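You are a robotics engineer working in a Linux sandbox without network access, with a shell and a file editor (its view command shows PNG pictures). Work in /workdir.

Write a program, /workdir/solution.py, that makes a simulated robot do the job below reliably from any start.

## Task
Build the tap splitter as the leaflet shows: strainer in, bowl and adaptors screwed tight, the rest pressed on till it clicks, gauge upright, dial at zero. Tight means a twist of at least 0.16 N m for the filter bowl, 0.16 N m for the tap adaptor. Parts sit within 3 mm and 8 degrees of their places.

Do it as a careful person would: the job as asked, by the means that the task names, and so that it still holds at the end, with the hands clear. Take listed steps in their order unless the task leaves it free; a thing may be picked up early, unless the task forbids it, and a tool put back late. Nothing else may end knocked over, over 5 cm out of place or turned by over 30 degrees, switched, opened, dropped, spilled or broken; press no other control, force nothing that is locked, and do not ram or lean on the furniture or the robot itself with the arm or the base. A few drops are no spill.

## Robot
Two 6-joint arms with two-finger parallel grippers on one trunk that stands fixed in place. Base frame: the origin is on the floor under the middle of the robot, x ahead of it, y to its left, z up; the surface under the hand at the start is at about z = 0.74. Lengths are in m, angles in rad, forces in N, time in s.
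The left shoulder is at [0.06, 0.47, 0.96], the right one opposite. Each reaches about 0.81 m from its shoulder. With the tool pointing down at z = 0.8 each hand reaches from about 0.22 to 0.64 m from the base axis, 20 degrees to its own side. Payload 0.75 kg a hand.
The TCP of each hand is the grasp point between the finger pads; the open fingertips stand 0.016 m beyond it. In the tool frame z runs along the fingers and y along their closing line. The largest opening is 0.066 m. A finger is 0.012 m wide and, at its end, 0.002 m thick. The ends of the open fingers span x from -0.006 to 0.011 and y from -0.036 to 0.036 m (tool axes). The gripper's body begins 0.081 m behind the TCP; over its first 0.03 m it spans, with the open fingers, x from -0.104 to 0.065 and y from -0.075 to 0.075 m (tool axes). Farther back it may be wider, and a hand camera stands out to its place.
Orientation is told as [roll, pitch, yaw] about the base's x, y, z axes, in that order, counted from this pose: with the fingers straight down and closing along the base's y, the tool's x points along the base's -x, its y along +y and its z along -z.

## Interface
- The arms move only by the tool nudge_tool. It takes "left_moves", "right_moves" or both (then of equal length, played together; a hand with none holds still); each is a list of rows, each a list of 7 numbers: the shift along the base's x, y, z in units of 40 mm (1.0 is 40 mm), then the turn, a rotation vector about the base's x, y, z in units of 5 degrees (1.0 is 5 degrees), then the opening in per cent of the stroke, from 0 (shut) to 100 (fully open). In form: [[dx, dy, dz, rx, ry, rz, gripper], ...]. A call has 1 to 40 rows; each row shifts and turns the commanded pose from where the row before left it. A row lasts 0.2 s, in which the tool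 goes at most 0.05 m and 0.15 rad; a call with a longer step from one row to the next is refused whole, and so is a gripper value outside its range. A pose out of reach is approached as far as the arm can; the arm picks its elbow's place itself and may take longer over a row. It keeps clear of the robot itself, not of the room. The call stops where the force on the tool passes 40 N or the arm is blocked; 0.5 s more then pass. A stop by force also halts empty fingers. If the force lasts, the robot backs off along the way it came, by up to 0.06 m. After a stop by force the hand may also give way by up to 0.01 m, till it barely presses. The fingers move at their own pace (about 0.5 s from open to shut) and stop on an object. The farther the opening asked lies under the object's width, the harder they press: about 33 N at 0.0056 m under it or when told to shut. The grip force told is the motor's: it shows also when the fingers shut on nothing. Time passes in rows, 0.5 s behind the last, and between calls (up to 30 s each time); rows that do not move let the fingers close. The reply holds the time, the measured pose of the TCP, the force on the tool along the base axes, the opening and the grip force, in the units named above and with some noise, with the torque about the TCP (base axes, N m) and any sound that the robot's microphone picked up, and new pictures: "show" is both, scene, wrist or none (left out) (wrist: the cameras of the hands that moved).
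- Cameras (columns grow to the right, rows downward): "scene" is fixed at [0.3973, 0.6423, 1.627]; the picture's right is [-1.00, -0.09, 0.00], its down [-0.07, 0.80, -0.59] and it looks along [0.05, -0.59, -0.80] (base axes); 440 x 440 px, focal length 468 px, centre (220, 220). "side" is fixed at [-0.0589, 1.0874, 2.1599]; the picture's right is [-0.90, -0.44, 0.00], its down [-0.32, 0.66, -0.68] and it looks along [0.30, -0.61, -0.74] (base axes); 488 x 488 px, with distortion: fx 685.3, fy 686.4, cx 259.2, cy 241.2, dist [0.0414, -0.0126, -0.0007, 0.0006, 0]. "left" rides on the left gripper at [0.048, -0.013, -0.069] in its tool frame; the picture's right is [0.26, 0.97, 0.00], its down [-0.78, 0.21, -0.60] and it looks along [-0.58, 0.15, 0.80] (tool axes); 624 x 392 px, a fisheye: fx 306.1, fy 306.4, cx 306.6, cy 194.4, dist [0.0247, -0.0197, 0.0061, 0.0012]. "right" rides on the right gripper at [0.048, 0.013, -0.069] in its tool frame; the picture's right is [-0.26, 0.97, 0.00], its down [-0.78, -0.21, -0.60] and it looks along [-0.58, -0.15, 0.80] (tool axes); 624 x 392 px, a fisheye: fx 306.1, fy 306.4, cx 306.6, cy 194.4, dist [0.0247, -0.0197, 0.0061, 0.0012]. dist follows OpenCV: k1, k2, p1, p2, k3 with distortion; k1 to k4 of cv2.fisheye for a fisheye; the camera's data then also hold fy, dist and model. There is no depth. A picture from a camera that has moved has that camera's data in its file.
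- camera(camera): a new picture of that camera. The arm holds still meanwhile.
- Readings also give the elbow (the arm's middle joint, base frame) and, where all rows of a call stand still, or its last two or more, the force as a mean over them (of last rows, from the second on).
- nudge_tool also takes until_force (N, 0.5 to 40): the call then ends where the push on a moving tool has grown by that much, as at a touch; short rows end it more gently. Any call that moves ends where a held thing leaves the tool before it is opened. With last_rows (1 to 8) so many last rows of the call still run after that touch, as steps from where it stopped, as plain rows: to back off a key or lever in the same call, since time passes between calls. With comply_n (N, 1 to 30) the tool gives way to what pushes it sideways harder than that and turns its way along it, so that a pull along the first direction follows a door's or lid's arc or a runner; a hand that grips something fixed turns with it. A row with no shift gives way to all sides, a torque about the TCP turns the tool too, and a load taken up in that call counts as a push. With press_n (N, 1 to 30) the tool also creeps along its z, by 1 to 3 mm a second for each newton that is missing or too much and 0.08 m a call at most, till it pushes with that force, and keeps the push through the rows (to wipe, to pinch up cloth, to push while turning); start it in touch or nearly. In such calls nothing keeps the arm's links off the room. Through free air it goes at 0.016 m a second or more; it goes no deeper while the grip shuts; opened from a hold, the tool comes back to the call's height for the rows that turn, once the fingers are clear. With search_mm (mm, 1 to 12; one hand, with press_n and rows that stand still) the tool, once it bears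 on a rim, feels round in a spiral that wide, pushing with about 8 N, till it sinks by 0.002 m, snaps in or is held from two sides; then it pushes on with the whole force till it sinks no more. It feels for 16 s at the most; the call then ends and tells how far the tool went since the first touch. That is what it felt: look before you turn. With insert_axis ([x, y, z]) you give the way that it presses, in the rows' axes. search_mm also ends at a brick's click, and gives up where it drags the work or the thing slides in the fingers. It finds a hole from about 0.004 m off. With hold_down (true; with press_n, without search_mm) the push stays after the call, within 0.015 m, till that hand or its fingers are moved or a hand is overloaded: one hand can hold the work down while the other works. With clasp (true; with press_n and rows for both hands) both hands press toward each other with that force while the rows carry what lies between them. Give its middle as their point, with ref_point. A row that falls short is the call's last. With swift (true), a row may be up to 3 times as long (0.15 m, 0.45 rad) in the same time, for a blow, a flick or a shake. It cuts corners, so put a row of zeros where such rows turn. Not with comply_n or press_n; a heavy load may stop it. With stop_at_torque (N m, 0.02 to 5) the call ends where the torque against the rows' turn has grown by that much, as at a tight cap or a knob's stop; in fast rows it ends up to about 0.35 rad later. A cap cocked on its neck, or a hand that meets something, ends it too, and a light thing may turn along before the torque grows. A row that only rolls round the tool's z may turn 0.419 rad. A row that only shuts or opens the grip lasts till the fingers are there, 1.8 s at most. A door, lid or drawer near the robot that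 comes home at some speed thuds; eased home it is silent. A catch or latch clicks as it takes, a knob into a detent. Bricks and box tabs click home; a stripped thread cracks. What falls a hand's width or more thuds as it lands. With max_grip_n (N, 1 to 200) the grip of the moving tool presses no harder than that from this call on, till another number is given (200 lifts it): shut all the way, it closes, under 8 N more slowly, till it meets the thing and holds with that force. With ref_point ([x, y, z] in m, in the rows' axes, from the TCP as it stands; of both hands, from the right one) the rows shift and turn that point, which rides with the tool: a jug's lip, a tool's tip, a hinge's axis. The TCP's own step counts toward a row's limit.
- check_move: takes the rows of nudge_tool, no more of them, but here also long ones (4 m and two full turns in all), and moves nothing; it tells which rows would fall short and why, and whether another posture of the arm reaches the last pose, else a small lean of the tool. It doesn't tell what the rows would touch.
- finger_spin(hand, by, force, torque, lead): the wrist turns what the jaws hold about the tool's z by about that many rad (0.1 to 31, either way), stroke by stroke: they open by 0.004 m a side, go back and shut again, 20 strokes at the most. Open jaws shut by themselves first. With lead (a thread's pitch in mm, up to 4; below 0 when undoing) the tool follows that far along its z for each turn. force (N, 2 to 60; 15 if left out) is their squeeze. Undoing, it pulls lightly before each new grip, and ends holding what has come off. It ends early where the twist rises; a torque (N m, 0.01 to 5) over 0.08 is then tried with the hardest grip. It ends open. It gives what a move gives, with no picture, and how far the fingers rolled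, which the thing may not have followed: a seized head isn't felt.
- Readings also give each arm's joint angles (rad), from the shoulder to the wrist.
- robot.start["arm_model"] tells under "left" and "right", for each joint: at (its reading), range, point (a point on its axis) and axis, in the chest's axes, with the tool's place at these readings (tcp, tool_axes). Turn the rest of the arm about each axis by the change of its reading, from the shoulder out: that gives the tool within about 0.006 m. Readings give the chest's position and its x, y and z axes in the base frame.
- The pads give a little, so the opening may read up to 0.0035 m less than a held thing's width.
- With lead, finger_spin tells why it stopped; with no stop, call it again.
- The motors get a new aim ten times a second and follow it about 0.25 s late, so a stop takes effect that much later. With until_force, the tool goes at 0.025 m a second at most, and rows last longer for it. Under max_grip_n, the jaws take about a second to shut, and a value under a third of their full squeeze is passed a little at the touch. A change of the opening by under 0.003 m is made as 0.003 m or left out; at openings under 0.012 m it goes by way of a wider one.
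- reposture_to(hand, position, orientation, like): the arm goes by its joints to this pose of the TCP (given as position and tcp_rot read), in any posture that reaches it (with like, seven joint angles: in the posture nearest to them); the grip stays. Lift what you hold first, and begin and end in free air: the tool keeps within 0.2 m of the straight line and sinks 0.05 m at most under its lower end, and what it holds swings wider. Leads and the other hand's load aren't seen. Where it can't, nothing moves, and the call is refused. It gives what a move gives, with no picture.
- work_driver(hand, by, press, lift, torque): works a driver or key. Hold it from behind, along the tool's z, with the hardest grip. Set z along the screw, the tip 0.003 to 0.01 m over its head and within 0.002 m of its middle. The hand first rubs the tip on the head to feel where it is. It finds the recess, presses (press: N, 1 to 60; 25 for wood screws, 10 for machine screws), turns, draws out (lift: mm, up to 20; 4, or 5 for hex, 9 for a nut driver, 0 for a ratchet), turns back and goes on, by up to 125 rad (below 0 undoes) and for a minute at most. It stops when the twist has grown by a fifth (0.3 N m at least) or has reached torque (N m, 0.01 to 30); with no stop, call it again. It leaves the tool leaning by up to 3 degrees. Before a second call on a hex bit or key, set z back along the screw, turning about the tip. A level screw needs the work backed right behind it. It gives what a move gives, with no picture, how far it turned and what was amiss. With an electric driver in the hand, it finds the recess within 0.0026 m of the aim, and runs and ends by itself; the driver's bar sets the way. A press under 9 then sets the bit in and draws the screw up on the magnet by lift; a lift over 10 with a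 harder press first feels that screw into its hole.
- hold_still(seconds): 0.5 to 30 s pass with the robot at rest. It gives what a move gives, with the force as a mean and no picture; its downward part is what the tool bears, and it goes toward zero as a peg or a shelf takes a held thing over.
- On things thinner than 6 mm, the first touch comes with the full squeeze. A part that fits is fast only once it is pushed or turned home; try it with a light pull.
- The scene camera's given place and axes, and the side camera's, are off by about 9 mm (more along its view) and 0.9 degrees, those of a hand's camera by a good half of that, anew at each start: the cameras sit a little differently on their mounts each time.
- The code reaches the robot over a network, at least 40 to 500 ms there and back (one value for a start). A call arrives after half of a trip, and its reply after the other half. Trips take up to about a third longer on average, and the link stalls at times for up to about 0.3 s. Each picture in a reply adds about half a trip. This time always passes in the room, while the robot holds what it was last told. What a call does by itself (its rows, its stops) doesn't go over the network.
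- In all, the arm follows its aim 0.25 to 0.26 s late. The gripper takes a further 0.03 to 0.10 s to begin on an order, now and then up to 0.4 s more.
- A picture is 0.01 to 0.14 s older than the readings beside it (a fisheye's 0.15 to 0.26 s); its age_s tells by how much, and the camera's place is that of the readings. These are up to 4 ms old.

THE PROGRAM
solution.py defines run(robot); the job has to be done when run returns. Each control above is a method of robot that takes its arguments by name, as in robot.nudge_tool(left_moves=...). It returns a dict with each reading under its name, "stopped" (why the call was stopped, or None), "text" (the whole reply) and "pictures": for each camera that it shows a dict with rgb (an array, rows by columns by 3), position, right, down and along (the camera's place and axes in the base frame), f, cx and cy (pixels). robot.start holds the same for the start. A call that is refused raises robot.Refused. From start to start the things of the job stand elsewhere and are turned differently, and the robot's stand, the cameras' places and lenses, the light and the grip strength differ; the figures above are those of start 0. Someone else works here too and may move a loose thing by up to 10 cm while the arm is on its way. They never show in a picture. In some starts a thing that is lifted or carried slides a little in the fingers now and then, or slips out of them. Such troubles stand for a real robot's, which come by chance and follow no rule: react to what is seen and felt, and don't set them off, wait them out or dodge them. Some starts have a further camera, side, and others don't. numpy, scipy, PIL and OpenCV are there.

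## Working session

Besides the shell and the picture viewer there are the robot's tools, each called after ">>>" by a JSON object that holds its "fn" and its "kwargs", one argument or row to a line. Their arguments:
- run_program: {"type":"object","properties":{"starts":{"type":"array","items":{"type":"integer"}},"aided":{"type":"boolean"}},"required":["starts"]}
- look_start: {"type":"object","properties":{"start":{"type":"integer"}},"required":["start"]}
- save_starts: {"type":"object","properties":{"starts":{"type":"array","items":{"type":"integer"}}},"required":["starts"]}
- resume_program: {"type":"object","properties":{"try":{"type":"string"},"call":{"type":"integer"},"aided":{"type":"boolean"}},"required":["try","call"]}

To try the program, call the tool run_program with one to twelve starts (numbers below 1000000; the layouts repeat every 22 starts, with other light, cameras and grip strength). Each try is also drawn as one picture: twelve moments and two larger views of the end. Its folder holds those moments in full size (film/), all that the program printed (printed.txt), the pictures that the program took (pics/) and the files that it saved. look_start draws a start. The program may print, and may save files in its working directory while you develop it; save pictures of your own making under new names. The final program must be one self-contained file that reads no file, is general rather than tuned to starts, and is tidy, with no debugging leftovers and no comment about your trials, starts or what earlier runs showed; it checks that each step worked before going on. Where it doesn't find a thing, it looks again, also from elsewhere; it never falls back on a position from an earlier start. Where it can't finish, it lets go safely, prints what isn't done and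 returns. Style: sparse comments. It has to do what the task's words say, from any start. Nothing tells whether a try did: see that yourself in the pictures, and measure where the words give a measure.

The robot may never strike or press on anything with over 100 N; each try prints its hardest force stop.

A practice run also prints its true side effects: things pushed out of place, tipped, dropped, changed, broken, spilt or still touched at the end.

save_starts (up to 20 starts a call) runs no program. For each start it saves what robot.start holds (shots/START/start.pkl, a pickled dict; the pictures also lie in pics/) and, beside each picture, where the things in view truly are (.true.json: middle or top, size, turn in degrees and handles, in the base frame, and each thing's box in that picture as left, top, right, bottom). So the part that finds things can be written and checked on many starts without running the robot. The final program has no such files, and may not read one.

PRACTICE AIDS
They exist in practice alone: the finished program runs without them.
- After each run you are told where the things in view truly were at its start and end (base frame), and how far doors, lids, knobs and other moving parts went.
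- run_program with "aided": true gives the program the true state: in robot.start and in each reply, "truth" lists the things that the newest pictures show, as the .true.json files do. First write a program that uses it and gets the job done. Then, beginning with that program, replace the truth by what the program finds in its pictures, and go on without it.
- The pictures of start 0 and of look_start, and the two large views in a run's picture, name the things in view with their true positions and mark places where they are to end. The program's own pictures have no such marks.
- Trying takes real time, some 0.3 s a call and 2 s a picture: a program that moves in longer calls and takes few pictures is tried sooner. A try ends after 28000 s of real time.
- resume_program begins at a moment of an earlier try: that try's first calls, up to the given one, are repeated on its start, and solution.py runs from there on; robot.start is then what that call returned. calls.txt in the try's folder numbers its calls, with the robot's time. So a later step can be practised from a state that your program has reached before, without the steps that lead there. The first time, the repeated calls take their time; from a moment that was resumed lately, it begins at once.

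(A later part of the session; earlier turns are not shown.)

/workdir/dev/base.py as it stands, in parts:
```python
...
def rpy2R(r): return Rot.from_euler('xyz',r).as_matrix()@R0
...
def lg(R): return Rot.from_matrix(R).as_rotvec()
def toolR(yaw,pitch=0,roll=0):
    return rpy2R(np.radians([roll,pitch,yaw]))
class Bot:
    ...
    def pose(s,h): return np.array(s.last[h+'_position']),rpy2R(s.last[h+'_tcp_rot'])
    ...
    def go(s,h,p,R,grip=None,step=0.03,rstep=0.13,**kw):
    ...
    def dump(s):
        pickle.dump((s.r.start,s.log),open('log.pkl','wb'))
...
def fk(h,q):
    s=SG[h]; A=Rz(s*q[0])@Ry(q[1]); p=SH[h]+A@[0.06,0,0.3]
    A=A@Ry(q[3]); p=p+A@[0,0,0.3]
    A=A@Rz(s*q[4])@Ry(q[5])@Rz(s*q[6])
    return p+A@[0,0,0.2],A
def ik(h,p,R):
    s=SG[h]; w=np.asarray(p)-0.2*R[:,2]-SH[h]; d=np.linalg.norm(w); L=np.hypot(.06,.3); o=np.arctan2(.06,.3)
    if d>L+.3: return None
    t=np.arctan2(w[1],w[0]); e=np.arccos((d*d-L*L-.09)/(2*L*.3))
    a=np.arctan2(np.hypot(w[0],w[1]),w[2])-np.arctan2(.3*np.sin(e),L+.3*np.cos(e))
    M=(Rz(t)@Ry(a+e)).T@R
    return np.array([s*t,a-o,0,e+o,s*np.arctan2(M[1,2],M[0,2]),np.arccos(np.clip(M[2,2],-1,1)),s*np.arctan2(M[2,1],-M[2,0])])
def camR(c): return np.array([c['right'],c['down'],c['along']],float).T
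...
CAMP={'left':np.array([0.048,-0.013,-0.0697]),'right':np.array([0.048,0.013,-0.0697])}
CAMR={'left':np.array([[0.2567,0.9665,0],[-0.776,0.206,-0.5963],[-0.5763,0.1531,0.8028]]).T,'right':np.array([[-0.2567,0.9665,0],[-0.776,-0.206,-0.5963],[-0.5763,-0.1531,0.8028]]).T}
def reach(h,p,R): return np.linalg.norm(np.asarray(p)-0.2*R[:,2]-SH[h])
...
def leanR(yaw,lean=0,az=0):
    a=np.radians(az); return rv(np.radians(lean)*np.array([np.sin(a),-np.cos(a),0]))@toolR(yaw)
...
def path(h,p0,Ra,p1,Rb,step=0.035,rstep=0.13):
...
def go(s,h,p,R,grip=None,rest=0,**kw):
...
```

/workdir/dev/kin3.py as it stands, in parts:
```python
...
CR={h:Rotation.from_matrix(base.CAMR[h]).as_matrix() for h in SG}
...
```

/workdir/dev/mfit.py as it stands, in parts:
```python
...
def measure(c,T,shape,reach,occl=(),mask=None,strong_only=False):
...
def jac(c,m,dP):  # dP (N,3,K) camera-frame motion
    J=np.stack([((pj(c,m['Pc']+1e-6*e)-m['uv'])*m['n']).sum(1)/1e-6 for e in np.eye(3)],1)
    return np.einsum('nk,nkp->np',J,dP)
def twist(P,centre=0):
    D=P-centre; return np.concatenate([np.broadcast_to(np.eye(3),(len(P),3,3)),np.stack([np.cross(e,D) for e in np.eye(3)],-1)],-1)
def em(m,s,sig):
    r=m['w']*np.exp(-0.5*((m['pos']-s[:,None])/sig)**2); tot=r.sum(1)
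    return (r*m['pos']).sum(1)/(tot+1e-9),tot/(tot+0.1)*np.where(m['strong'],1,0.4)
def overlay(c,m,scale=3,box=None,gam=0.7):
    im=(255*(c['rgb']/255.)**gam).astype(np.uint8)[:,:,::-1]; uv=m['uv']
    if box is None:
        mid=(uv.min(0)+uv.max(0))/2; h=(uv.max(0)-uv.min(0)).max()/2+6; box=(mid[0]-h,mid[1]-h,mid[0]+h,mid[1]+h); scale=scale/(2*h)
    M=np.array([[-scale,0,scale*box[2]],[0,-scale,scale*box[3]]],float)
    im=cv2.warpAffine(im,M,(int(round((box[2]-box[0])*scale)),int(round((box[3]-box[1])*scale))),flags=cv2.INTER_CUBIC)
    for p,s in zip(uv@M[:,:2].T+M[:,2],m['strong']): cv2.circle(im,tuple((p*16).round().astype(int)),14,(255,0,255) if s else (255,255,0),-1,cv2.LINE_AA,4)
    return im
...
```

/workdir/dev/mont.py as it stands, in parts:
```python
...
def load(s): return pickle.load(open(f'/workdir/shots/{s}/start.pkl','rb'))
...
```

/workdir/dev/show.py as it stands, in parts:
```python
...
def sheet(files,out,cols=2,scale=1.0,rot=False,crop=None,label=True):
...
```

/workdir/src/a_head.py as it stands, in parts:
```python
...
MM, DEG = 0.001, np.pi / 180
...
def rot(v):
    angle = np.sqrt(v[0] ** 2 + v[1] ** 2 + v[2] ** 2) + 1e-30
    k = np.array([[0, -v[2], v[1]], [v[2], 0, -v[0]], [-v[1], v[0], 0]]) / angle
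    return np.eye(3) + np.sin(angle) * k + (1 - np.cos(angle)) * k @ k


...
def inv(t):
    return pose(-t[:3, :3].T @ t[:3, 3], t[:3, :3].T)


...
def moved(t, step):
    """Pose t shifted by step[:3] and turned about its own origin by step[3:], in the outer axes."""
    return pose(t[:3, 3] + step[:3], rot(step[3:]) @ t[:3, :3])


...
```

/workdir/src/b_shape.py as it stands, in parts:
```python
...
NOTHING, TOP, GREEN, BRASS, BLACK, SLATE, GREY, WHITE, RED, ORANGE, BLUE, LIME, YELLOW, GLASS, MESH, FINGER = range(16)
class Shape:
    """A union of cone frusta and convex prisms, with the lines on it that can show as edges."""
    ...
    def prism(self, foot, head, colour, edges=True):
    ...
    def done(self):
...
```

```bash
cd /workdir; cat > dev/e6.py <<'E'
def run(robot):
    b=Bot(robot); h='left'; L=[]; ix=[0,1,3,4,5,6]
    def step(tag,seq,**kw):
        p0,Ra=b.cmd[h]; rows=[]
        for q,Q in seq:
            n=int(max(np.linalg.norm(q-p0)/.03,np.linalg.norm(lg(Q@Ra.T))/.12))+1
            rows+=[list((q-p0)/0.04/n)+list(np.degrees(lg(Q@Ra.T))/5/n)+[100]]*n; p0,Ra=q,Q
        r=robot.nudge_tool(left_moves=rows,**kw); b.last=r; b.cmd[h]=(p0,Ra)
        L.append((tag,P,R,p0,Ra,{k:v for k,v in r.items() if k.startswith('left') or k in('time_s','text')}))
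    try:
        for n,(P,R) in enumerate([(np.array([0.40,0.30,0.88]),toolR(0)),(np.array([0.554,0.168,0.88]),toolR(-30)),(np.array([0.504,0.01,0.87]),leanR(-45,20,-45)),(np.array([0.3,0.35,0.87]),leanR(-25,-40,-25)),(np.array([0.449,0.01,0.87]),leanR(-50,3,-50))]):
            q=ik(h,P,R); dq=ik(h,P-[0,0,.01],R)-q; sg=np.where(dq>=-1e-4,1,-1); sg[1]=1
            back=sg*np.array([20,60,0,40,35,25,30])*1e-3
            for off in ([0,0,-.0],[-.03,.04,.03]):
                b.go(h,P+off+[0,0,.03],R); c,C=P,R
                for it in range(4):
                    qc=ik(h,c,C)
                    if qc is None: break
                    step(('ilc',n,it),[fk(h,qc-back)]*2+[fk(h,qc-back*.4),(c,C),(c,C)])
                    p,Q=b.pose(h); c,C=c+P-p,R@Q.T@C
                c,C=b.cmd[h]
                step(('hold',n,0),[(c,C)]*8)
                for k in (1,2): step(('down',n,k),[(c-[0,0,.01*k-.005],C),(c-[0,0,.01*k],C)])
            b.go(h,P+[0,0,.03],R); c,C=P,R
            for it in range(4):
                qc=ik(h,c,C)
                if qc is None: break
                amp=np.array([10,36,0,20,18,12,15])*1e-3
                step(('dith',n,it),[fk(h,qc+amp*sg*(-1)**k*(1-k/9)) for k in range(9) for _ in (0,1)]+[(c,C)])
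                p,Q=b.pose(h); c,C=c+P-p,R@Q.T@C
            c,C=b.cmd[h]
            for k in (1,2): step(('down',n,k),[(c-[0,0,.01*k-.005],C),(c-[0,0,.01*k],C)])
    finally:
        pickle.dump(L,open('log.pkl','wb'))
E
cat dev/base.py dev/e6.py > solution.py
```

```text
(no output)
```

>>> {"fn": "run_program", "kwargs": {
  "starts": [0]
}}

```text
start 0: the program ran to its end; ended at 245 s after 113 calls; force stops 0; side effects: none; picture: runs/009_start0/film.png
truly, at the start (base frame, m): mesh strainer middle [0.278, 0.171, 0.765], turned -138.0 degrees; filter bowl middle [0.509, 0.266, 0.762], turned 129.0 degrees; tap adaptor middle [0.399, -0.141, 0.754], turned 8.0 degrees; tap adaptor middle [0.619, -0.219, 0.754], turned -152.0 degrees; tap adaptor middle [0.412, -0.459, 0.754], turned -61.0 degrees; valve handle middle [0.65, 0.376, 0.75], turned -132.0 degrees; valve handle middle [0.407, 0.236, 0.75], turned -118.0 degrees; valve handle middle [0.469, 0.337, 0.75], turned -176.0 degrees; timer dial middle [0.586, 0.262, 0.749], turned -3.0 degrees; pressure gauge middle [0.583, 0.342, 0.755], turned -9.0 degrees; hose connector middle [0.544, -0.466, 0.754], turned 16.0 degrees; sprinkler head middle [0.6, -0.343, 0.764], turned -8.0 degrees; spray nozzle middle [0.388, -0.311, 0.754], turned 97.0 degrees
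truly, at the end (base frame, m): mesh strainer middle [0.278, 0.171, 0.765], turned -138.0 degrees; filter bowl middle [0.509, 0.266, 0.762], turned 129.0 degrees; tap adaptor middle [0.399, -0.141, 0.754], turned 8.0 degrees; tap adaptor middle [0.619, -0.219, 0.754], turned -152.0 degrees; tap adaptor middle [0.412, -0.459, 0.754], turned -61.0 degrees; valve handle middle [0.65, 0.376, 0.75], turned -132.0 degrees; valve handle middle [0.407, 0.236, 0.75], turned -118.0 degrees; valve handle middle [0.469, 0.337, 0.75], turned -176.0 degrees; timer dial middle [0.586, 0.262, 0.749], turned -3.0 degrees; pressure gauge middle [0.583, 0.342, 0.755], turned -9.0 degrees; hose connector middle [0.544, -0.466, 0.754], turned 16.0 degrees; sprinkler head middle [0.6, -0.343, 0.764], turned -8.0 degrees; spray nozzle middle [0.388, -0.311, 0.754], turned 97.0 degrees; leaflet middle [0.802, 0.095, 0.873], turned -101.0 degrees
left go [0.4  0.3  0.91] err mm [-1.1 -1.   9. ] deg [-0.2 -0.6 -0. ] F [1.2, -2.1, 5.0] t 1.8 None
left go [0.37 0.34 0.94] err mm [ 1.7 -2.1 -6.2] deg [0.2 0.5 0.2] F [10.9, -4.5, -1.7] t 14.1 None
left go [0.4  0.3  0.91] err mm [ -6.    2.3 -12.8] deg [ 0.8  1.5 -0.1] F [-1.3, -0.4, -7.8] t 26.6 None
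left go [0.554 0.168 0.91 ] err mm [-3.5  2.8 -2. ] deg [-0.6  0.5  0.6] F [-21.1, 13.7, -4.2] t 50.5 None
left go [0.524 0.208 0.94 ] err mm [ -0.4  -3.  -20.5] deg [0.4 1.7 0.1] F [18.9, -11.4, 0.1] t 63.6 None
left go [0.554 0.168 0.91 ] err mm [ -4.1   0.1 -11.2] deg [0.4 1.2 0.2] F [-16.7, 9.6, -4.4] t 76.7 None
left go [0.504 0.01  0.9  ] err mm [ -5.1   6.3 -25.3] deg [1.5 2.6 0.1] F [-4.7, 5.2, -4.2] t 101.5 None
left go [0.474 0.05  0.93 ] err mm [ -2.4  -1.9 -21.7] deg [ 0.7  1.6 -0.1] F [13.7, -14.8, -1.8] t 114.6 None
left go [0.504 0.01  0.9  ] err mm [ -6.4   3.7 -35.1] deg [1.6 2.4 0. ] F [-2.7, 1.2, -6.3] t 127.7 None
left go [0.3  0.35 0.9 ] err mm [ 0.6 -2.3 -3.4] deg [-0.5  0.7  0.7] F [10.8, -5.8, -5.9] t 154.7 None
left go [0.27 0.39 0.93] err mm [-0.2 -2.6 -2.1] deg [-0.3  0.7  0.6] F [10.7, -5.3, -3.5] t 166.8 None
left go [0.3  0.35 0.9 ] err mm [-5.8  2.8 -5.7] deg [0.3 1.4 0.3] F [-3.2, 0.3, -6.5] t 179.2 None
left go [0.4438 0.0161 0.8981] err mm [-2.7  2.7 -2.4] deg [-0.5  1.2  0.4] F [-9.4, 11.2, -1.2] t 202.7 None
left go [0.419 0.05  0.93 ] err mm [ -2.1  -0.1 -21.8] deg [1.1 1.7 0.1] F [13.7, -18.7, 0.3] t 214.0 None
left go [0.4438 0.0161 0.8981] err mm [ -4.4   2.4 -29.6] deg [1.6 2.2 0.1] F [0.5, -2.9, -6.3] t 227.2 None
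```

```bash
cd /workdir; cat > dev/an6.py <<'E'
import sys,glob; sys.path.insert(0,'/workdir/dev')
from base import *
np.set_printoptions(precision=1,suppress=True,linewidth=170)
L=pickle.load(open(sorted(glob.glob('/workdir/runs/*'))[-1]+'/log.pkl','rb')); ix=[0,1,3,4,5,6]
for tag,P,R,c,C,r in L:
    p=np.array(r['left_position']); Q=rpy2R(r['left_tcp_rot']); q=ik('left',c,C); qm=np.array(r['left_joint angles'])
    print(*tag,(p-P)*1e3,np.degrees(lg(Q@R.T)),'e',None if q is None else ((qm-q)*1e3)[ix].round().astype(int),'r',round(reach('left',c,C),3),'R' if 'reach' in r['text'] else '')
E
python3 dev/an6.py
```

```text
ilc 0 0 [0.4 1.1 7.7] [-0.6 -0.7  0.1] e [ -5 -20   3   5   4  -7] r 0.399 
ilc 0 1 [-0.7  1.1 -0.4] [ 0.   0.  -0.1] e [ -8 -24   8   6   0 -12] r 0.399 
ilc 0 2 [-0.3 -0.1 -0.8] [-0.1  0.  -0.1] e [ -6 -22  10   6  -2 -11] r 0.401 
ilc 0 3 [ 1.3 -0.6  0.5] [ 0.1 -0.1 -0.1] e [ -6 -20   3   3   1 -10] r 0.401 
hold 0 0 [ 1.3 -0.6  0.5] [ 0.1 -0.1 -0.1] e [ -6 -20   3   3   1 -10] r 0.401 
down 0 1 [ 1.4 -0.5 -9.4] [ 0.1 -0.1 -0.1] e [ -6 -19   4   3   1 -10] r 0.398 
down 0 2 [  0.7  -0.3 -18.8] [ 0.1 -0.  -0.1] e [ -6 -23   5   3   3 -10] r 0.396 
ilc 0 0 [-0.5  1.4  6.6] [-0.4 -0.9 -0.1] e [ -1 -22   8   0  -1  -5] r 0.399 
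ilc 0 1 [ 0.  -0.3  0.6] [ 0.1  0.1 -0. ] e [ -2 -21   7  -1   2  -4] r 0.401 
ilc 0 2 [ 0.5 -0.9 -1.2] [-0.4 -0.   0.1] e [ -2 -20   6   7  -4  -7] r 0.4 
ilc 0 3 [0.4 0.3 0.6] [ 0.2  0.1 -0.1] e [ -2 -18   1   3   1  -6] r 0.4 
hold 0 0 [0.4 0.3 0.6] [ 0.2  0.1 -0.1] e [ -2 -18   1   3   1  -6] r 0.4 
down 0 1 [ 0.  -0.2 -9.5] [ 0.2  0.1 -0.2] e [  0 -19   4   3   1  -7] r 0.398 
down 0 2 [  0.5  -0.5 -19.5] [ 0.2  0.1 -0.2] e [  0 -17   2   3   1  -7] r 0.395 
dith 0 0 [-5.4  1.5 -4.4] [0.2 0.7 0.1] e [ 2  3 15  3 -3  0] r 0.399 
dith 0 1 [1.6 0.2 2.3] [-0.1 -0.1  0.1] e [-1 -2 11  5  0 -1] r 0.403 
dith 0 2 [-1.   0.8 -2.2] [ 0.1  0.1 -0. ] e [-2  1 17  4 -6  0] r 0.401 
dith 0 3 [ 0.6 -1.2  2.9] [-0.3 -0.2 -0.2] e [-1 -5 14  8 -2 -6] r 0.403 
down 0 1 [ 4.3 -2.3  1.8] [-0.7 -1.4 -0.1] e [ -1 -21   4   3   3  -2] r 0.4 
down 0 2 [ 4.6 -2.  -8.9] [-0.7 -1.5 -0.1] e [ -1 -20   5   3  -1  -2] r 0.397 
ilc 1 0 [-1.8  1.6  1.1] [-0.8  0.  -0. ] e [ -6 -22  43  12 -26  -8] r 0.591 
ilc 1 1 [1.7 1.1 2. ] [-0.  -0.1 -0.1] e [ -8 -25  37  10 -21 -11] r 0.595 
ilc 1 2 [ 0.  -1.1 -1.6] [0.1 0.2 0.3] e [ -6 -12  17  11 -11  -4] r 0.594 
ilc 1 3 [-0.6  0.5  2.5] [-0.1 -0.1 -0.1] e [ -7 -19  27  11 -13  -5] r 0.593 
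hold 1 0 [-0.6  0.5  2.4] [-0.1 -0.1 -0.1] e [ -7 -19  27  11 -13  -5] r 0.593 
down 1 1 [-1.1  0.8 -9. ] [ 0.1  0.1 -0.1] e [ -5 -18  27  11 -11  -5] r 0.591 
down 1 2 [ -0.3  -0.2 -19.4] [ 0.1  0.1 -0.1] e [ -5 -10  15  11  -6  -5] r 0.589 
ilc 1 0 [-0.9  1.6 -0.2] [-0.3  0.3  0.2] e [-4 -7 15  7 -5 -2] r 0.591 
ilc 1 1 [-1.3  0.3  3.6] [-0.4 -0.4 -0.1] e [ -5 -31  48   9 -25  -3] r 0.593 
ilc 1 2 [ 1.2  0.3 -1.2] [ 0.2  0.1 -0.2] e [ -5 -19  34   8 -16  -8] r 0.595 
ilc 1 3 [ 0.  -0.7  2.6] [-0.2 -0.3  0.2] e [ -4 -28  40  10 -23  -1] r 0.593 
hold 1 0 [ 0.  -0.7  2.5] [-0.2 -0.3  0.2] e [ -4 -28  40  10 -23  -1] r 0.593 
down 1 1 [-0.2 -1.2 -7.3] [-0.3 -0.3  0.3] e [ -4 -26  36  10 -20  -2] r 0.592 
down 1 2 [ -0.2  -1.1 -18. ] [-0.3 -0.3  0.3] e [ -4 -25  36  10 -22  -2] r 0.59 
dith 1 0 [-4.2  1.2 -6.6] [-0.1  1.1 -0. ] e [ -3  -3  30  12 -12  -2] r 0.591 
dith 1 1 [ 1.6  1.5 -4.1] [0.2 0.1 0.2] e [ -5   6  25  10 -12  -4] r 0.594 
dith 1 2 [-1.2 -0.2 -4.6] [ 0.   0.  -0.1] e [ -4   3  46  11 -28  -4] r 0.593 
dith 1 3 [ 0.7 -3.  10.9] [-0.4 -0.5 -0.1] e [ -1  -2  23  13 -11  -2] r 0.595 
down 1 1 [ 1.7 -3.5  5.1] [-0.6 -0.8 -0.1] e [-1 -3 10 13 -2 -2] r 0.593 
down 1 2 [ 1.7 -3.5 -4.3] [-0.7 -1.  -0.1] e [-1 -6 12 13 -5 -3] r 0.591 
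ilc 2 0 [-0.4  1.9  0.3] [-0.9  0.4 -0.3] e [ -7 -12  24  22 -18 -15] r 0.579 
ilc 2 1 [ 0.3 -0.1  0.8] [ 0.1 -0.1 -0.1] e [ -7 -15  27  20 -19 -16] r 0.582 
ilc 2 2 [-0.7 -0.3  0.7] [-0.   0.2  0. ] e [ -6 -13  20  22 -11 -15] r 0.582 
ilc 2 3 [-0.2  0.2  0.2] [ 0.1 -0.3  0.1] e [ -4 -15  24  16 -13 -12] r 0.581 
hold 2 0 [-0.2  0.2  0.2] [ 0.1 -0.3  0.1] e [ -4 -15  24  16 -13 -12] r 0.581 
down 2 1 [  0.   -0.2 -10.3] [ 0.2 -0.2  0.1] e [ -6 -12  19  16 -12 -12] r 0.58 
down 2 2 [ -0.1  -0.3 -19.2] [ 0.2 -0.2  0. ] e [ -6 -12  17  17  -8 -13] r 0.578 
ilc 2 0 [-0.3  2.   3.4] [-0.9  0.4 -0. ] e [ -7 -15  20  20 -11 -12] r 0.579 
ilc 2 1 [-0.5 -0.2 -0.4] [ 0.1 -0.2 -0.1] e [ -6 -20  32  17 -20 -12] r 0.582 
ilc 2 2 [ 0.9  0.9 -1.8] [ 0.2  0.2 -0.1] e [ -8 -14  25  16 -16 -15] r 0.582 
ilc 2 3 [-0.6  0.8  1. ] [-0.2  0.  -0. ] e [ -8 -22  37  22 -23 -20] r 0.582 
hold 2 0 [-0.6  0.8  0.8] [-0.1  0.2 -0.1] e [ -8 -22  37  22 -23 -20] r 0.582 
down 2 1 [-0.1  0.2 -7.9] [-0.2  0.  -0. ] e [ -8 -19  29  22 -17 -21] r 0.58 
down 2 2 [ -0.8  -0.1 -19.2] [-0.1  0.1 -0.1] e [ -8 -18  32  23 -18 -19] r 0.579 
dith 2 0 [ -5.9   2.9 -17.7] [0.5 1.8 0. ] e [ -2  11  33  18 -16  -6] r 0.579 
dith 2 1 [3.1 0.9 1.9] [ 0.1 -0.4  0. ] e [ -3  11  27  10 -14  -6] r 0.583 
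dith 2 2 [-3.1 -0.5 -3.8] [ 0.1  0.6 -0.5] e [ -3  14  35  20 -14 -14] r 0.582 
dith 2 3 [ 1.9 -0.4  0.4] [-0.2 -0.4  0.4] e [ -3  14  34  17 -21  -8] r 0.583 
down 2 1 [ 2.6 -1.  -3.5] [-0.6 -0.7  0.3] e [ -3   6  29  17 -19  -9] r 0.581 
down 2 2 [  2.6  -1.2 -10. ] [-0.8 -0.9  0.2] e [ -3  -1  34  17 -20 -10] r 0.579 
ilc 3 0 [1.  0.7 6.6] [-0.7 -0.7  0.9] e [-10 -21   1   9   4   0] r 0.402 
ilc 3 1 [-0.1 -1.4 -0.3] [-0.  -0.  -0.2] e [ -6 -20  -1   9   3   0] r 0.402 
ilc 3 2 [-1.2  1.1 -0.7] [-0.1 -0.2  0. ] e [ -7 -25   9   7  -4  -1] r 0.402 
ilc 3 3 [-0.3  0.4  1.2] [ 0.3 -0.   0. ] e [ -6 -27   8   6   1   3] r 0.404 
hold 3 0 [-0.3  0.4  1.2] [ 0.3 -0.   0. ] e [ -6 -27   8   7   1   3] r 0.404 
down 3 1 [ 0.4  0.1 -8.4] [ 0.2 -0.1  0. ] e [ -6 -28   5   7   2   2] r 0.403 
down 3 2 [  1.3  -0.1 -18.5] [ 0.2 -0.1  0. ] e [ -6 -25   5   7   3   2] r 0.402 
ilc 3 0 [0.5 0.6 7.5] [-0.7 -0.9  0.8] e [ -8 -27   5   7   3   0] r 0.402 
ilc 3 1 [0.2 1.1 0.2] [ 0.   0.1 -0.2] e [ -9 -25   5   5   4  -4] r 0.403 
ilc 3 2 [ 0.4 -0.3  1. ] [0.  0.1 0.1] e [-11 -27   0   6  11   0] r 0.403 
ilc 3 3 [-0.9 -1.  -1.5] [ 0.  -0.2 -0.2] e [ -6 -27   7   6   1   1] r 0.402 
hold 3 0 [-1.  -1.  -1.6] [ 0.  -0.2 -0.2] e [ -6 -27   7   6   1   1] r 0.402 
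down 3 1 [ -1.5  -0.9 -12.4] [-0.  -0.3 -0.2] e [ -6 -26   9   6  -1   1] r 0.401 
down 3 2 [ -0.5  -1.2 -21.7] [ 0.  -0.2 -0.2] e [ -6 -26   6   6   1   1] r 0.4 
dith 3 0 [-3.2  0.  -0.1] [-0.5  0.5  0.6] e [-5 -2  8 12 -1 -5] r 0.402 
dith 3 1 [0.8 0.5 0.6] [ 0.1 -0.  -0.2] e [-5 -3  8 10  2 -7] r 0.404 
dith 3 2 [-1.4  0.3  0.7] [0.1 0.1 0.2] e [-5 -6 10 11  4 -2] r 0.404 
dith 3 3 [ 0.2 -0.9  0. ] [-0.2 -0.1 -0.1] e [-2 -7 10 11  1 -3] r 0.405 
down 3 1 [ 2.8 -2.3 -3.8] [-0.6 -1.1 -0.1] e [ -2 -24   4  11   8  -3] r 0.403 
down 3 2 [  2.7  -2.2 -13.9] [-0.6 -1.1 -0.1] e [ -2 -24   5  11   5  -3] r 0.402 
ilc 4 0 [1.3 1.7 0. ] [-0.7  0.5 -0. ] e [ -9 -10  23  14 -14  -8] r 0.602 
ilc 4 1 [-2.   2.2  1.1] [ 0.  0. -0.] e [ -8 -53 105  14 -54  -8] r 0.603 
ilc 4 2 [ 0.2 -0.2  0.2] [-0.  -0.2 -0. ] e [  -8 -100  200   14 -102   -5] r 0.606 
hold 4 0 [ 0.2 -0.2  0.1] [-0.  -0.2 -0. ] e [  -8 -100  200   14 -102   -5] r 0.606 
down 4 1 [ 0.7 -1.7 -7.6] [-0.2 -0.1 -0. ] e [ -8 -47  82  14 -42  -6] r 0.604 
down 4 2 [  0.5  -1.2 -18.8] [-0.1 -0.1 -0. ] e [ -8 -38  69  14 -37  -7] r 0.603 
ilc 4 0 [0.  1.1 2.1] [-0.8  0.2  0.1] e [ -5 -27  49  14 -28  -5] r 0.602 
ilc 4 1 [-0.1  0.   1.2] [0.1 0.2 0.1] e [ -5 -28  49  14 -26  -2] r 0.604 
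ilc 4 2 [-1.4  0.8 -4.3] [ 0.5  0.1 -0. ] e [ -3 -25  52  11 -25   0] r 0.603 
ilc 4 3 [0.  0.2 1.6] [-0.1 -0.3  0.1] e [ -3 -40  80   8 -41   1] r 0.604 
hold 4 0 [-0.1  0.3  1.1] [-0.1 -0.2  0.1] e [ -3 -40  82   8 -41   1] r 0.604 
down 4 1 [ 0.5 -0.3 -7.6] [-0.1 -0.3  0.1] e [ -3 -26  47   8 -24   0] r 0.602 
down 4 2 [  0.8  -0.7 -15.3] [-0.3 -0.4  0.1] e [ -3 -21  34   8 -15   0] r 0.601 
dith 4 0 [ -2.3   3.7 -17.5] [0.5 1.6 0.2] e [ -7   8  45  16 -25  -3] r 0.602 
dith 4 1 [-1.  -2.2  8.3] [-0.5 -0.4  0. ] e [ -2 -28  87  16 -46   2] r 0.605 
dith 4 2 [ -1.6   3.4 -14.5] [ 0.9  0.9 -0.2] e [ -5 -20 120  19 -65  -4] r 0.604 
down 4 1 [ -1.5   3.5 -22.1] [ 0.9  0.9 -0.2] e [ -5  -5  80  19 -41  -5] r 0.602 
down 4 2 [ -1.    3.  -29.1] [ 0.6  0.7 -0.2] e [ -5   2  60  19 -30  -6] r 0.601 
```

```bash
cd /workdir; python3 - <<'E'
import sys; sys.path.insert(0,'dev')
from show import *
sheet([f'shots/{i}/pics/000_{"left" if i%2 else "right"}.png' for i in range(24)],'view/v.png',4,0.66,label=False)
E
ls shots/3/pics
```

```text
000_left.json
000_left.png
000_left.true.json
000_right.json
000_right.png
000_right.true.json
000_scene.json
000_scene.png
000_scene.true.json
000_side.json
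000_side.png
000_side.true.json
```

View /workdir/view/v.png

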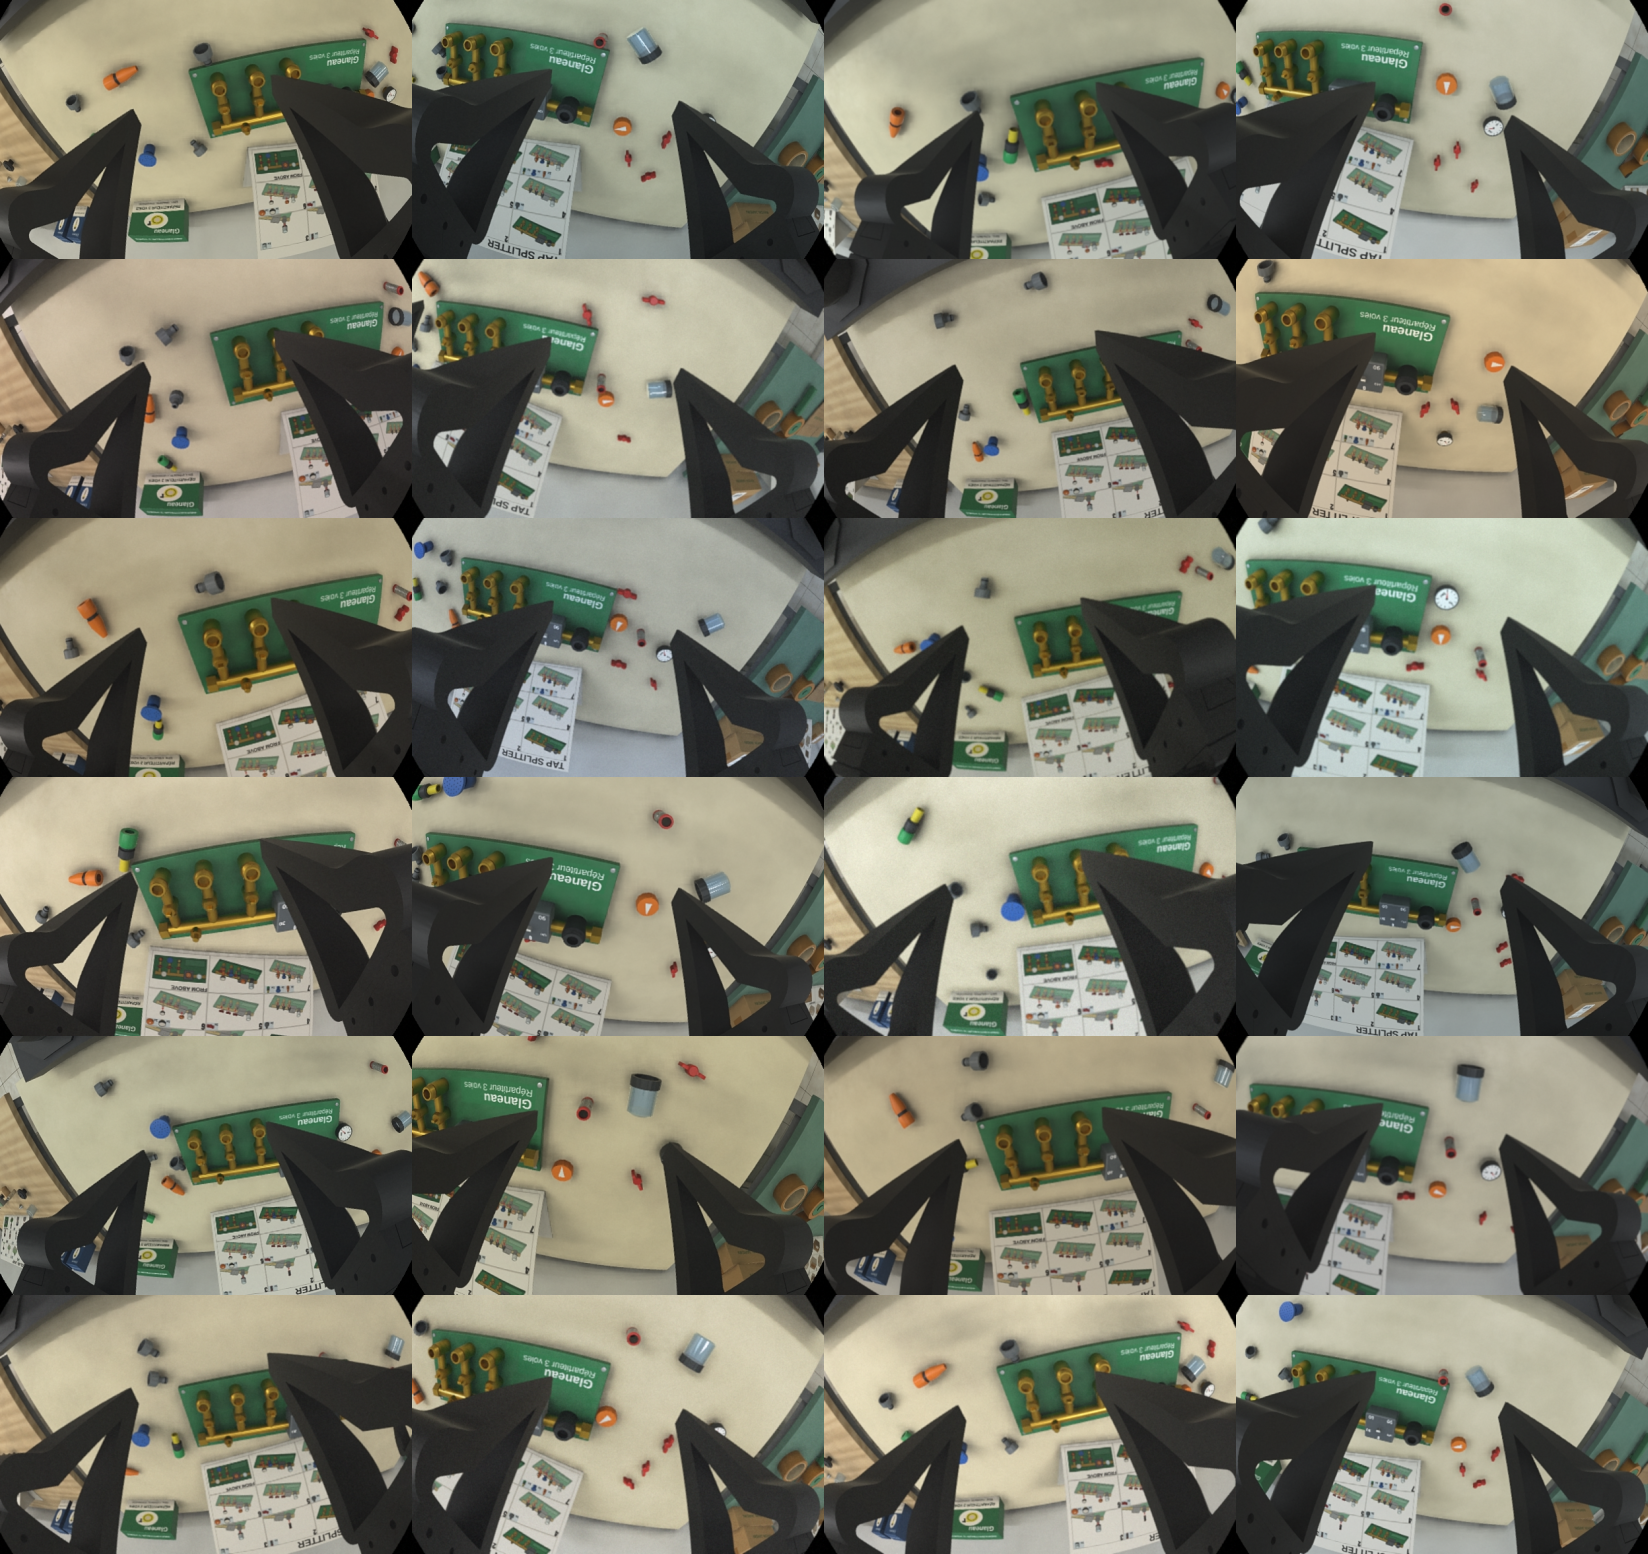

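```bash
cd /workdir; python3 - <<'E'
import sys; sys.path.insert(0,'dev')
from base import *
np.set_printoptions(precision=1,suppress=True,linewidth=170)
for i in range(24):
    st=pickle.load(open(f'shots/{i}/start.pkl','rb')); o=[]
    for h in ('left','right'):
        c=st['pictures'][h]; P=np.array(st[h+'_position']); Q=rpy2R(st[h+'_tcp_rot'])
        o+=[Q.T@(c['position']-P)*1e3,np.degrees(lg(CAMR[h].T@Q.T@camR(c))),round(c['f']),round(c['cx']),round(c['cy']),c['rgb'].shape[:2]]
    q=np.array(st['left_joint angles'])
    print(i,*o,np.array(st['chest position'])*1e3,(fk('left',q)[0]-st['left_position'])*1e3)
E
```

```text
0 [ 47.9 -13.  -69.8] [-0.  0.  0.] 306 307 194 (392, 624) [ 48.3  13.1 -69.7] [0. 0. 0.] 306 307 194 (392, 624) [ -0.1   0.2 960. ] [ 0.2 -0.2 -0. ]
1 [ 48.  -12.7 -69.8] [-0.1  0.   0.1] 306 307 194 (392, 624) [ 48.3  12.9 -69.8] [-0.1  0.1 -0. ] 306 307 194 (392, 624) [  0.   -0.1 960.1] [ 0.4  0.1 -0.3]
2 [ 47.6 -13.  -70.1] [-0. -0.  0.] 306 307 194 (392, 624) [ 47.7  12.5 -68.7] [-0.1  0.1 -0.1] 306 307 194 (392, 624) [ -0.   -0.2 960. ] [ 0.3 -0.4  0.1]
3 [ 47.7 -12.6 -69.9] [-0.  -0.   0.1] 306 307 194 (392, 624) [ 48.4  13.  -69.5] [-0.1  0.   0. ] 306 307 194 (392, 624) [ -0.1  -0.1 959.9] [ 0.5  0.1 -0.5]
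4 [ 47.6 -12.9 -69.7] [-0.1  0.   0. ] 306 307 194 (392, 624) [ 48.7  13.  -69.8] [-0.2  0.1  0. ] 306 307 194 (392, 624) [ -0.1  -0.  960.1] [ 0.4 -0.2 -0.6]
5 [ 47.8 -12.8 -69.7] [ 0.  -0.   0.1] 306 307 194 (392, 624) [ 48.3  12.7 -69.7] [0.1 0.1 0. ] 306 307 194 (392, 624) [ -0.   -0.1 960.1] [-0.1 -0.4 -0.2]
6 [ 47.7 -13.1 -69.9] [ 0. -0.  0.] 306 307 194 (392, 624) [ 48.4  13.3 -69.8] [ 0.1 -0.1 -0.1] 306 307 194 (392, 624) [  0.2   0.1 960. ] [ 0.5 -0.5 -0.6]
7 [ 47.8 -12.8 -69.6] [-0.  -0.1  0. ] 306 307 194 (392, 624) [ 48.4  13.  -69.8] [-0. -0.  0.] 306 307 194 (392, 624) [ -0.   -0.1 960. ] [ 0.4 -0.4 -1. ]
8 [ 48.  -13.  -69.8] [-0.  -0.1 -0. ] 306 307 194 (392, 624) [ 48.5  13.  -69.8] [ 0.   0.  -0.1] 306 307 194 (392, 624) [ -0.1  -0.1 960.1] [ 0.1 -0.6  0.2]
9 [ 48.  -12.8 -69.8] [-0.1 -0.   0.1] 306 307 194 (392, 624) [ 48.4  13.2 -69.6] [-0.1  0.1 -0. ] 306 307 194 (392, 624) [ -0.   -0.1 960.1] [ 0.  -0.3  0.1]
10 [ 48.  -12.9 -69.7] [-0.   0.1  0. ] 306 307 194 (392, 624) [ 46.   12.1 -66.7] [-0.   0.1 -0. ] 306 307 194 (392, 624) [ -0.1   0.  960.1] [ 0.6 -0.2  0.1]
11 [ 47.7 -12.7 -69.7] [-0.  -0.   0.1] 306 307 194 (392, 624) [ 48.1  12.9 -69.7] [-0.   0.1 -0. ] 306 307 194 (392, 624) [  0.1  -0.  959.9] [ 0.4 -0.1 -0.5]
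12 [ 47.7 -12.7 -70.2] [-0.1 -0.1 -0. ] 306 307 194 (392, 624) [ 50.7  13.5 -68.2] [-0.2  0.1 -0.1] 306 307 194 (392, 624) [  0.   -0.1 959.9] [ 0.2 -0.5 -0.2]
13 [ 47.7 -12.5 -69.7] [-0.  -0.1 -0.1] 306 307 194 (392, 624) [ 48.4  12.9 -69.5] [-0.1  0.  -0.1] 306 307 194 (392, 624) [  0.1  -0.2 960. ] [ 0.4  0.2 -0.5]
14 [ 47.7 -12.5 -69.7] [-0.  -0.1 -0. ] 306 307 194 (392, 624) [ 48.6  12.8 -69.5] [-0.1  0.  -0.1] 306 307 194 (392, 624) [ -0.1   0.1 960.2] [ 0.6 -0.1 -0.4]
15 [ 47.7 -12.7 -70.2] [-0. -0.  0.] 306 307 194 (392, 624) [ 45.2  11.8 -64.8] [-0.1  0.1  0. ] 306 307 194 (392, 624) [ -0.1  -0.  959.9] [-0.1 -0.6 -0.4]
16 [ 46.6 -12.2 -68.6] [ 0.  -0.   0.1] 306 307 194 (392, 624) [ 48.1  13.2 -69.7] [ 0. -0.  0.] 306 307 194 (392, 624) [ -0.2   0.1 959.7] [ 0.3 -0.3 -0.8]
17 [ 47.7 -13.  -69.6] [-0. -0.  0.] 306 307 194 (392, 624) [ 48.2  12.9 -69.6] [-0.  -0.1  0.1] 306 307 194 (392, 624) [  0.1   0.1 960. ] [ 0.8 -0.4 -0.3]
18 [ 48.1 -12.7 -69.8] [-0.  -0.1 -0. ] 306 307 194 (392, 624) [ 48.4  12.9 -69.5] [-0.1  0.  -0. ] 306 307 194 (392, 624) [ -0.1   0.  959.9] [-0.1 -0.2  0.1]
19 [ 47.8 -12.6 -70. ] [ 0.  -0.1  0. ] 306 307 194 (392, 624) [ 48.7  12.8 -69.6] [ 0.   0.  -0.1] 306 307 194 (392, 624) [  0.   -0.  960.2] [ 0.  -0.5 -0.7]
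20 [ 47.4 -12.8 -70.1] [-0.  -0.   0.1] 306 307 194 (392, 624) [ 50.1  13.3 -68.4] [-0.1  0.   0.1] 306 307 194 (392, 624) [  0.3   0.1 959.9] [ 0.3 -0.6  0.3]
21 [ 47.9 -13.1 -69.9] [-0.1 -0.1 -0. ] 306 307 194 (392, 624) [ 46.7  12.4 -67.5] [-0.1 -0.  -0.1] 306 307 194 (392, 624) [ -0.1  -0.1 960. ] [-0.  -0.7 -0.1]
22 [ 47.9 -12.7 -69.8] [-0.1 -0.   0. ] 306 307 194 (392, 624) [ 48.5  12.8 -69.7] [-0.1  0.1 -0. ] 306 307 194 (392, 624) [ -0.    0.  960.1] [ 0.6 -0.1 -0.3]
23 [ 47.9 -12.7 -70.2] [-0.1  0.   0.1] 306 307 194 (392, 624) [ 48.5  12.7 -69.9] [-0.1  0.1  0. ] 306 307 194 (392, 624) [ -0.   0. 960.] [ 0.3 -0.2 -0.2]
```

```bash
cd /workdir; python3 - <<'E'
import sys; sys.path.insert(0,'dev')
from show import *
import pickle
V,fing,_=pickle.load(open('dev/sfm2.pkl','rb'))
print([(c['hand'],c['r'][c['hand']+'_opening']) for c in fing])
g=lambda c:(255*(c['rgb']/255.)**.5).astype(np.uint8)[:,:,::-1]
sheet([g(fing[i]) for i in (0,2,4,7)],'view/v.png',2,1.4)
E
```

```text
[('left', 0.066), ('left', 0.0499), ('left', 0.033), ('left', 0.0169), ('left', 0.0), ('right', 0.066), ('right', 0.0499), ('right', 0.033), ('right', 0.0169), ('right', 0.0)]
```

View /workdir/view/v.png

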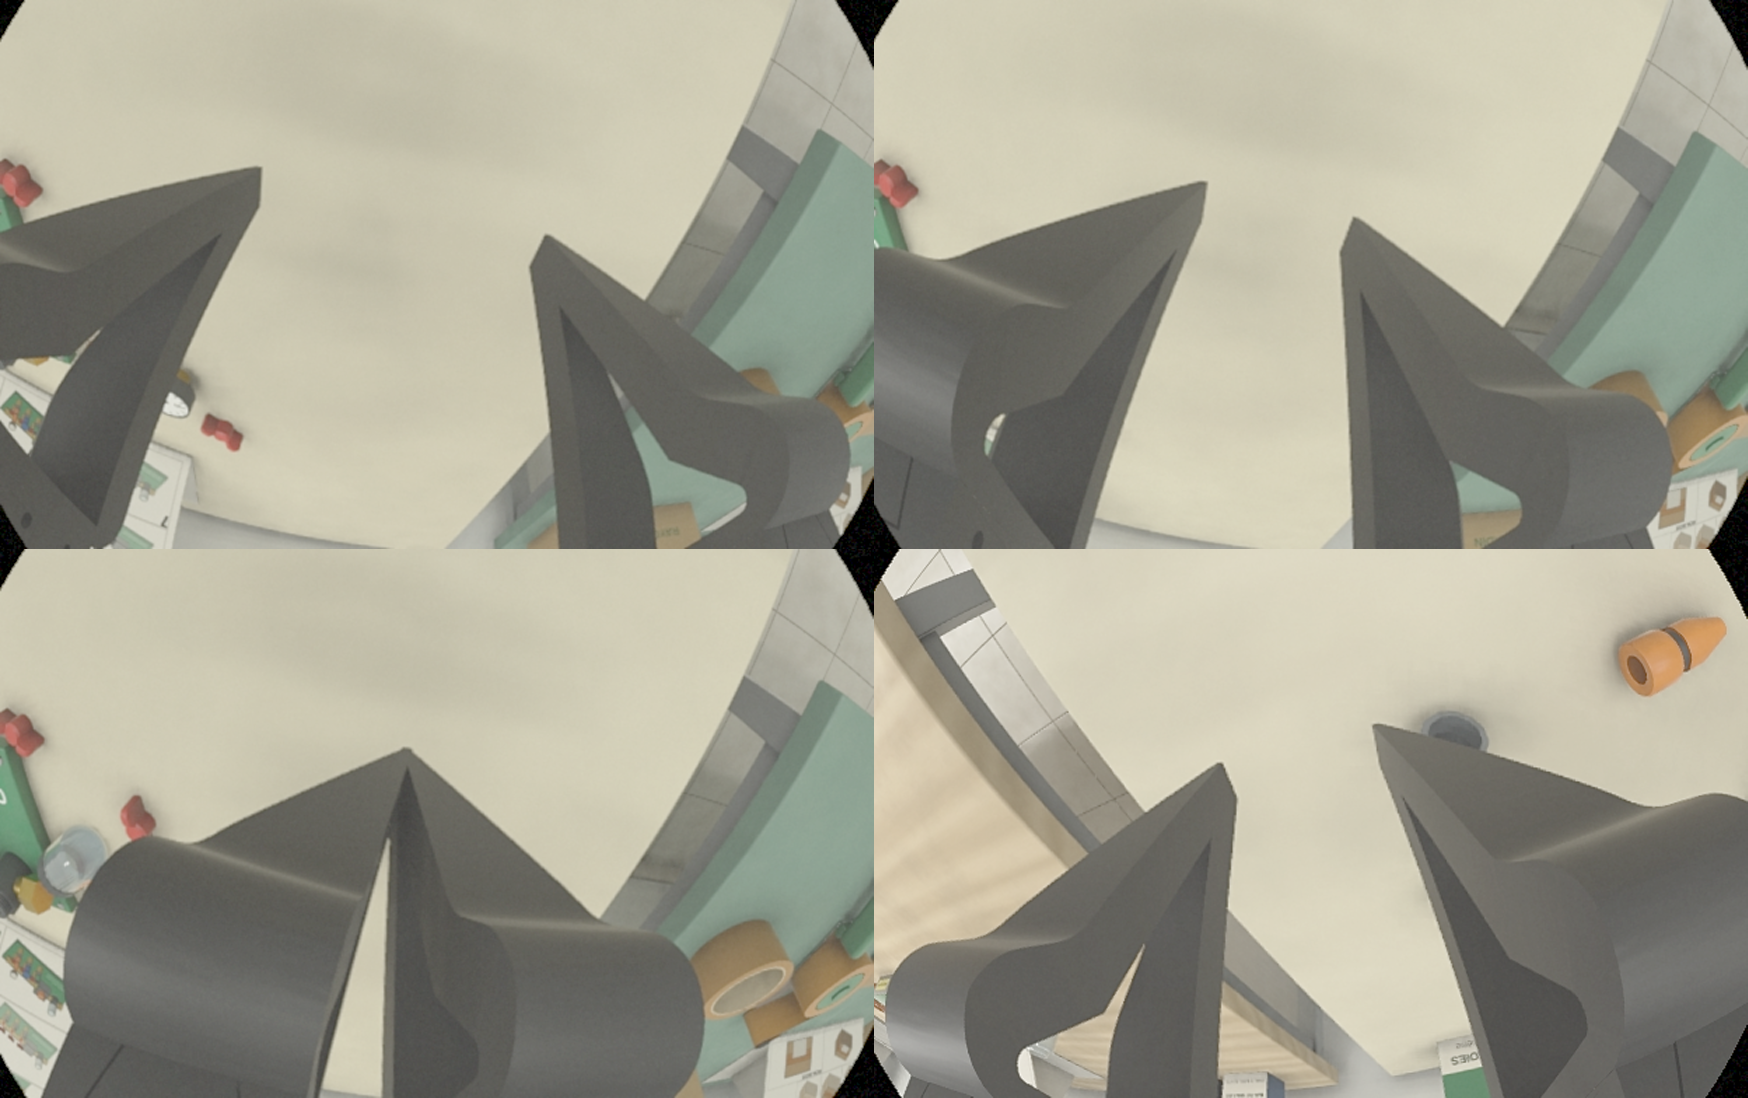

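```bash
cd /workdir/dev; cat > fitfing2.py <<'E'
from mfit import *
from show import sheet
import kin3
b,Yc=pickle.load(open('cal2.pkl','rb')); fing=kin3.fing
def HE(h): y=Yc[h]; return pose(base.CAMP[h]+y['cam'][:3]*.2,kin3.CR[h]@rot(y['cam'][3:]))
def fingers(p,op):
    s=Shape(1.0)
    for k in (-1,1):
        y=op*500
        foot=[(p['x1'],k*(y+p['yi']),p['zt']),(p['x0'],k*(y+p['yi']),p['zt']),(p['x0'],k*(y+p['yo']),p['zt']),(p['x1'],k*(y+p['yo']),p['zt'])]
        head=[(p['X1'],k*(y+p['Yi']),-30),(p['X0'],k*(y+p['Yi']),-30),(p['X0'],k*(y+p['Yo']),-30),(p['X1'],k*(y+p['Yo']),-30)]
        s.prism(foot,head,FINGER)
        s.prism([(x,k*(y+4),z) for x,z in ((20,-38),(29,-45),(28,-58),(-20,-75),(-30,-48),(-24,-34))],[(x,k*(y+28),z) for x,z in ((20,-38),(29,-45),(28,-58),(-20,-75),(-30,-48),(-24,-34))],FINGER,edges=False)
    return s.done()
par=dict(x1=8.5,x0=-1.3,yi=0,yo=1.5,zt=15,X1=18.5,X0=-22.5,Yi=4.5,Yo=18)
keys=list(par); p0=dict(par); D={'left':np.r_[0,0,0,0,0,1.4*DEG],'right':np.zeros(6)}
import sys
sig0=np.r_[[.0003]*3,.002,.002,.1]
for reach,sig in [(12,3),(8,2),(5,1),(3,.6),(3,.5),(2,.4)]:
    M=[]
    for c in fing:
        h=c['hand']; op=c['r'][h+'_opening']; sh=fingers(par,op); T=c['T']=inv(HE(h))@moved(np.eye(4),D[h])
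        m=c['m']=measure(c,T,sh,reach,(),None,True); eye=inv(T)[:3,3]; P=sh.lines[m['i'],:3]
        sp=[fingers({**par,k:par[k]+1e-4},op) for k in keys]
        dP=np.concatenate([np.stack([(s.lines[m['i'],:3]-P)/1e-4 for s in sp],-1)]+[twist(P)*(h==g) for g in D],-1)
        M.append((m,jac(c,m,np.einsum('ij,njk->nik',T[:3,:3],dP))))
    x=np.zeros(len(keys)+12); pw=1/np.r_[[2]*len(keys),sig0,sig0]**2
    for sg in np.geomspace(max(sig,reach/2),sig,8):
        H=np.diag(pw); g=-pw*np.r_[[par[k]-p0[k] for k in keys],D['left'],D['right']]; E=[];W=[]
        for m,J in M:
            s=J@x; y,w=em(m,s,sg); W.append(w); E.append(y-s); w=w/sg**2/4; H+=J.T@(J*w[:,None]); g+=J.T@(w*y)
        x=np.linalg.solve(H,g)
    for k,d in zip(keys,x): par[k]+=d
    D['left']+=x[-12:-6]; D['right']+=x[-6:]
    E=np.concatenate(E);W=np.concatenate(W); print('rms',np.sqrt((W*E**2).sum()/W.sum()).round(3),W.mean().round(2))
print({k:round(v,2) for k,v in par.items()},np.sqrt(np.diag(np.linalg.inv(H)))[:len(keys)]); print({h:(d[:3]*1e3,d[3:]/DEG) for h,d in D.items()})
pickle.dump((par,D),open('fing.pkl','wb'))
sheet([overlay(fing[i],fing[i]['m'],1.6,(60,80,560,392),.5) for i in (0,2,4,7)],'/workdir/view/v.png',2)
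E
python3 fitfing2.py
```

```text
rms 0.977 0.86
rms 0.755 0.85
rms 0.588 0.82
rms 0.434 0.76
rms 0.365 0.73
rms 0.298 0.7
{'x1': np.float64(8.62), 'x0': np.float64(-1.51), 'yi': np.float64(-0.03), 'yo': np.float64(1.23), 'zt': np.float64(14.97), 'X1': np.float64(18.22), 'X0': np.float64(-17.5), 'Yi': np.float64(4.45), 'Yo': np.float64(19.75)} [0.22 0.22 0.03 0.09 0.14 0.22 0.23 0.04 0.07]
{'left': (array([0.14, 0.09, 0.52]), array([ 0.21, -0.  ,  1.46])), 'right': (array([-0.04,  0.07,  0.31]), array([-0.05,  0.06,  0.1 ]))}
```

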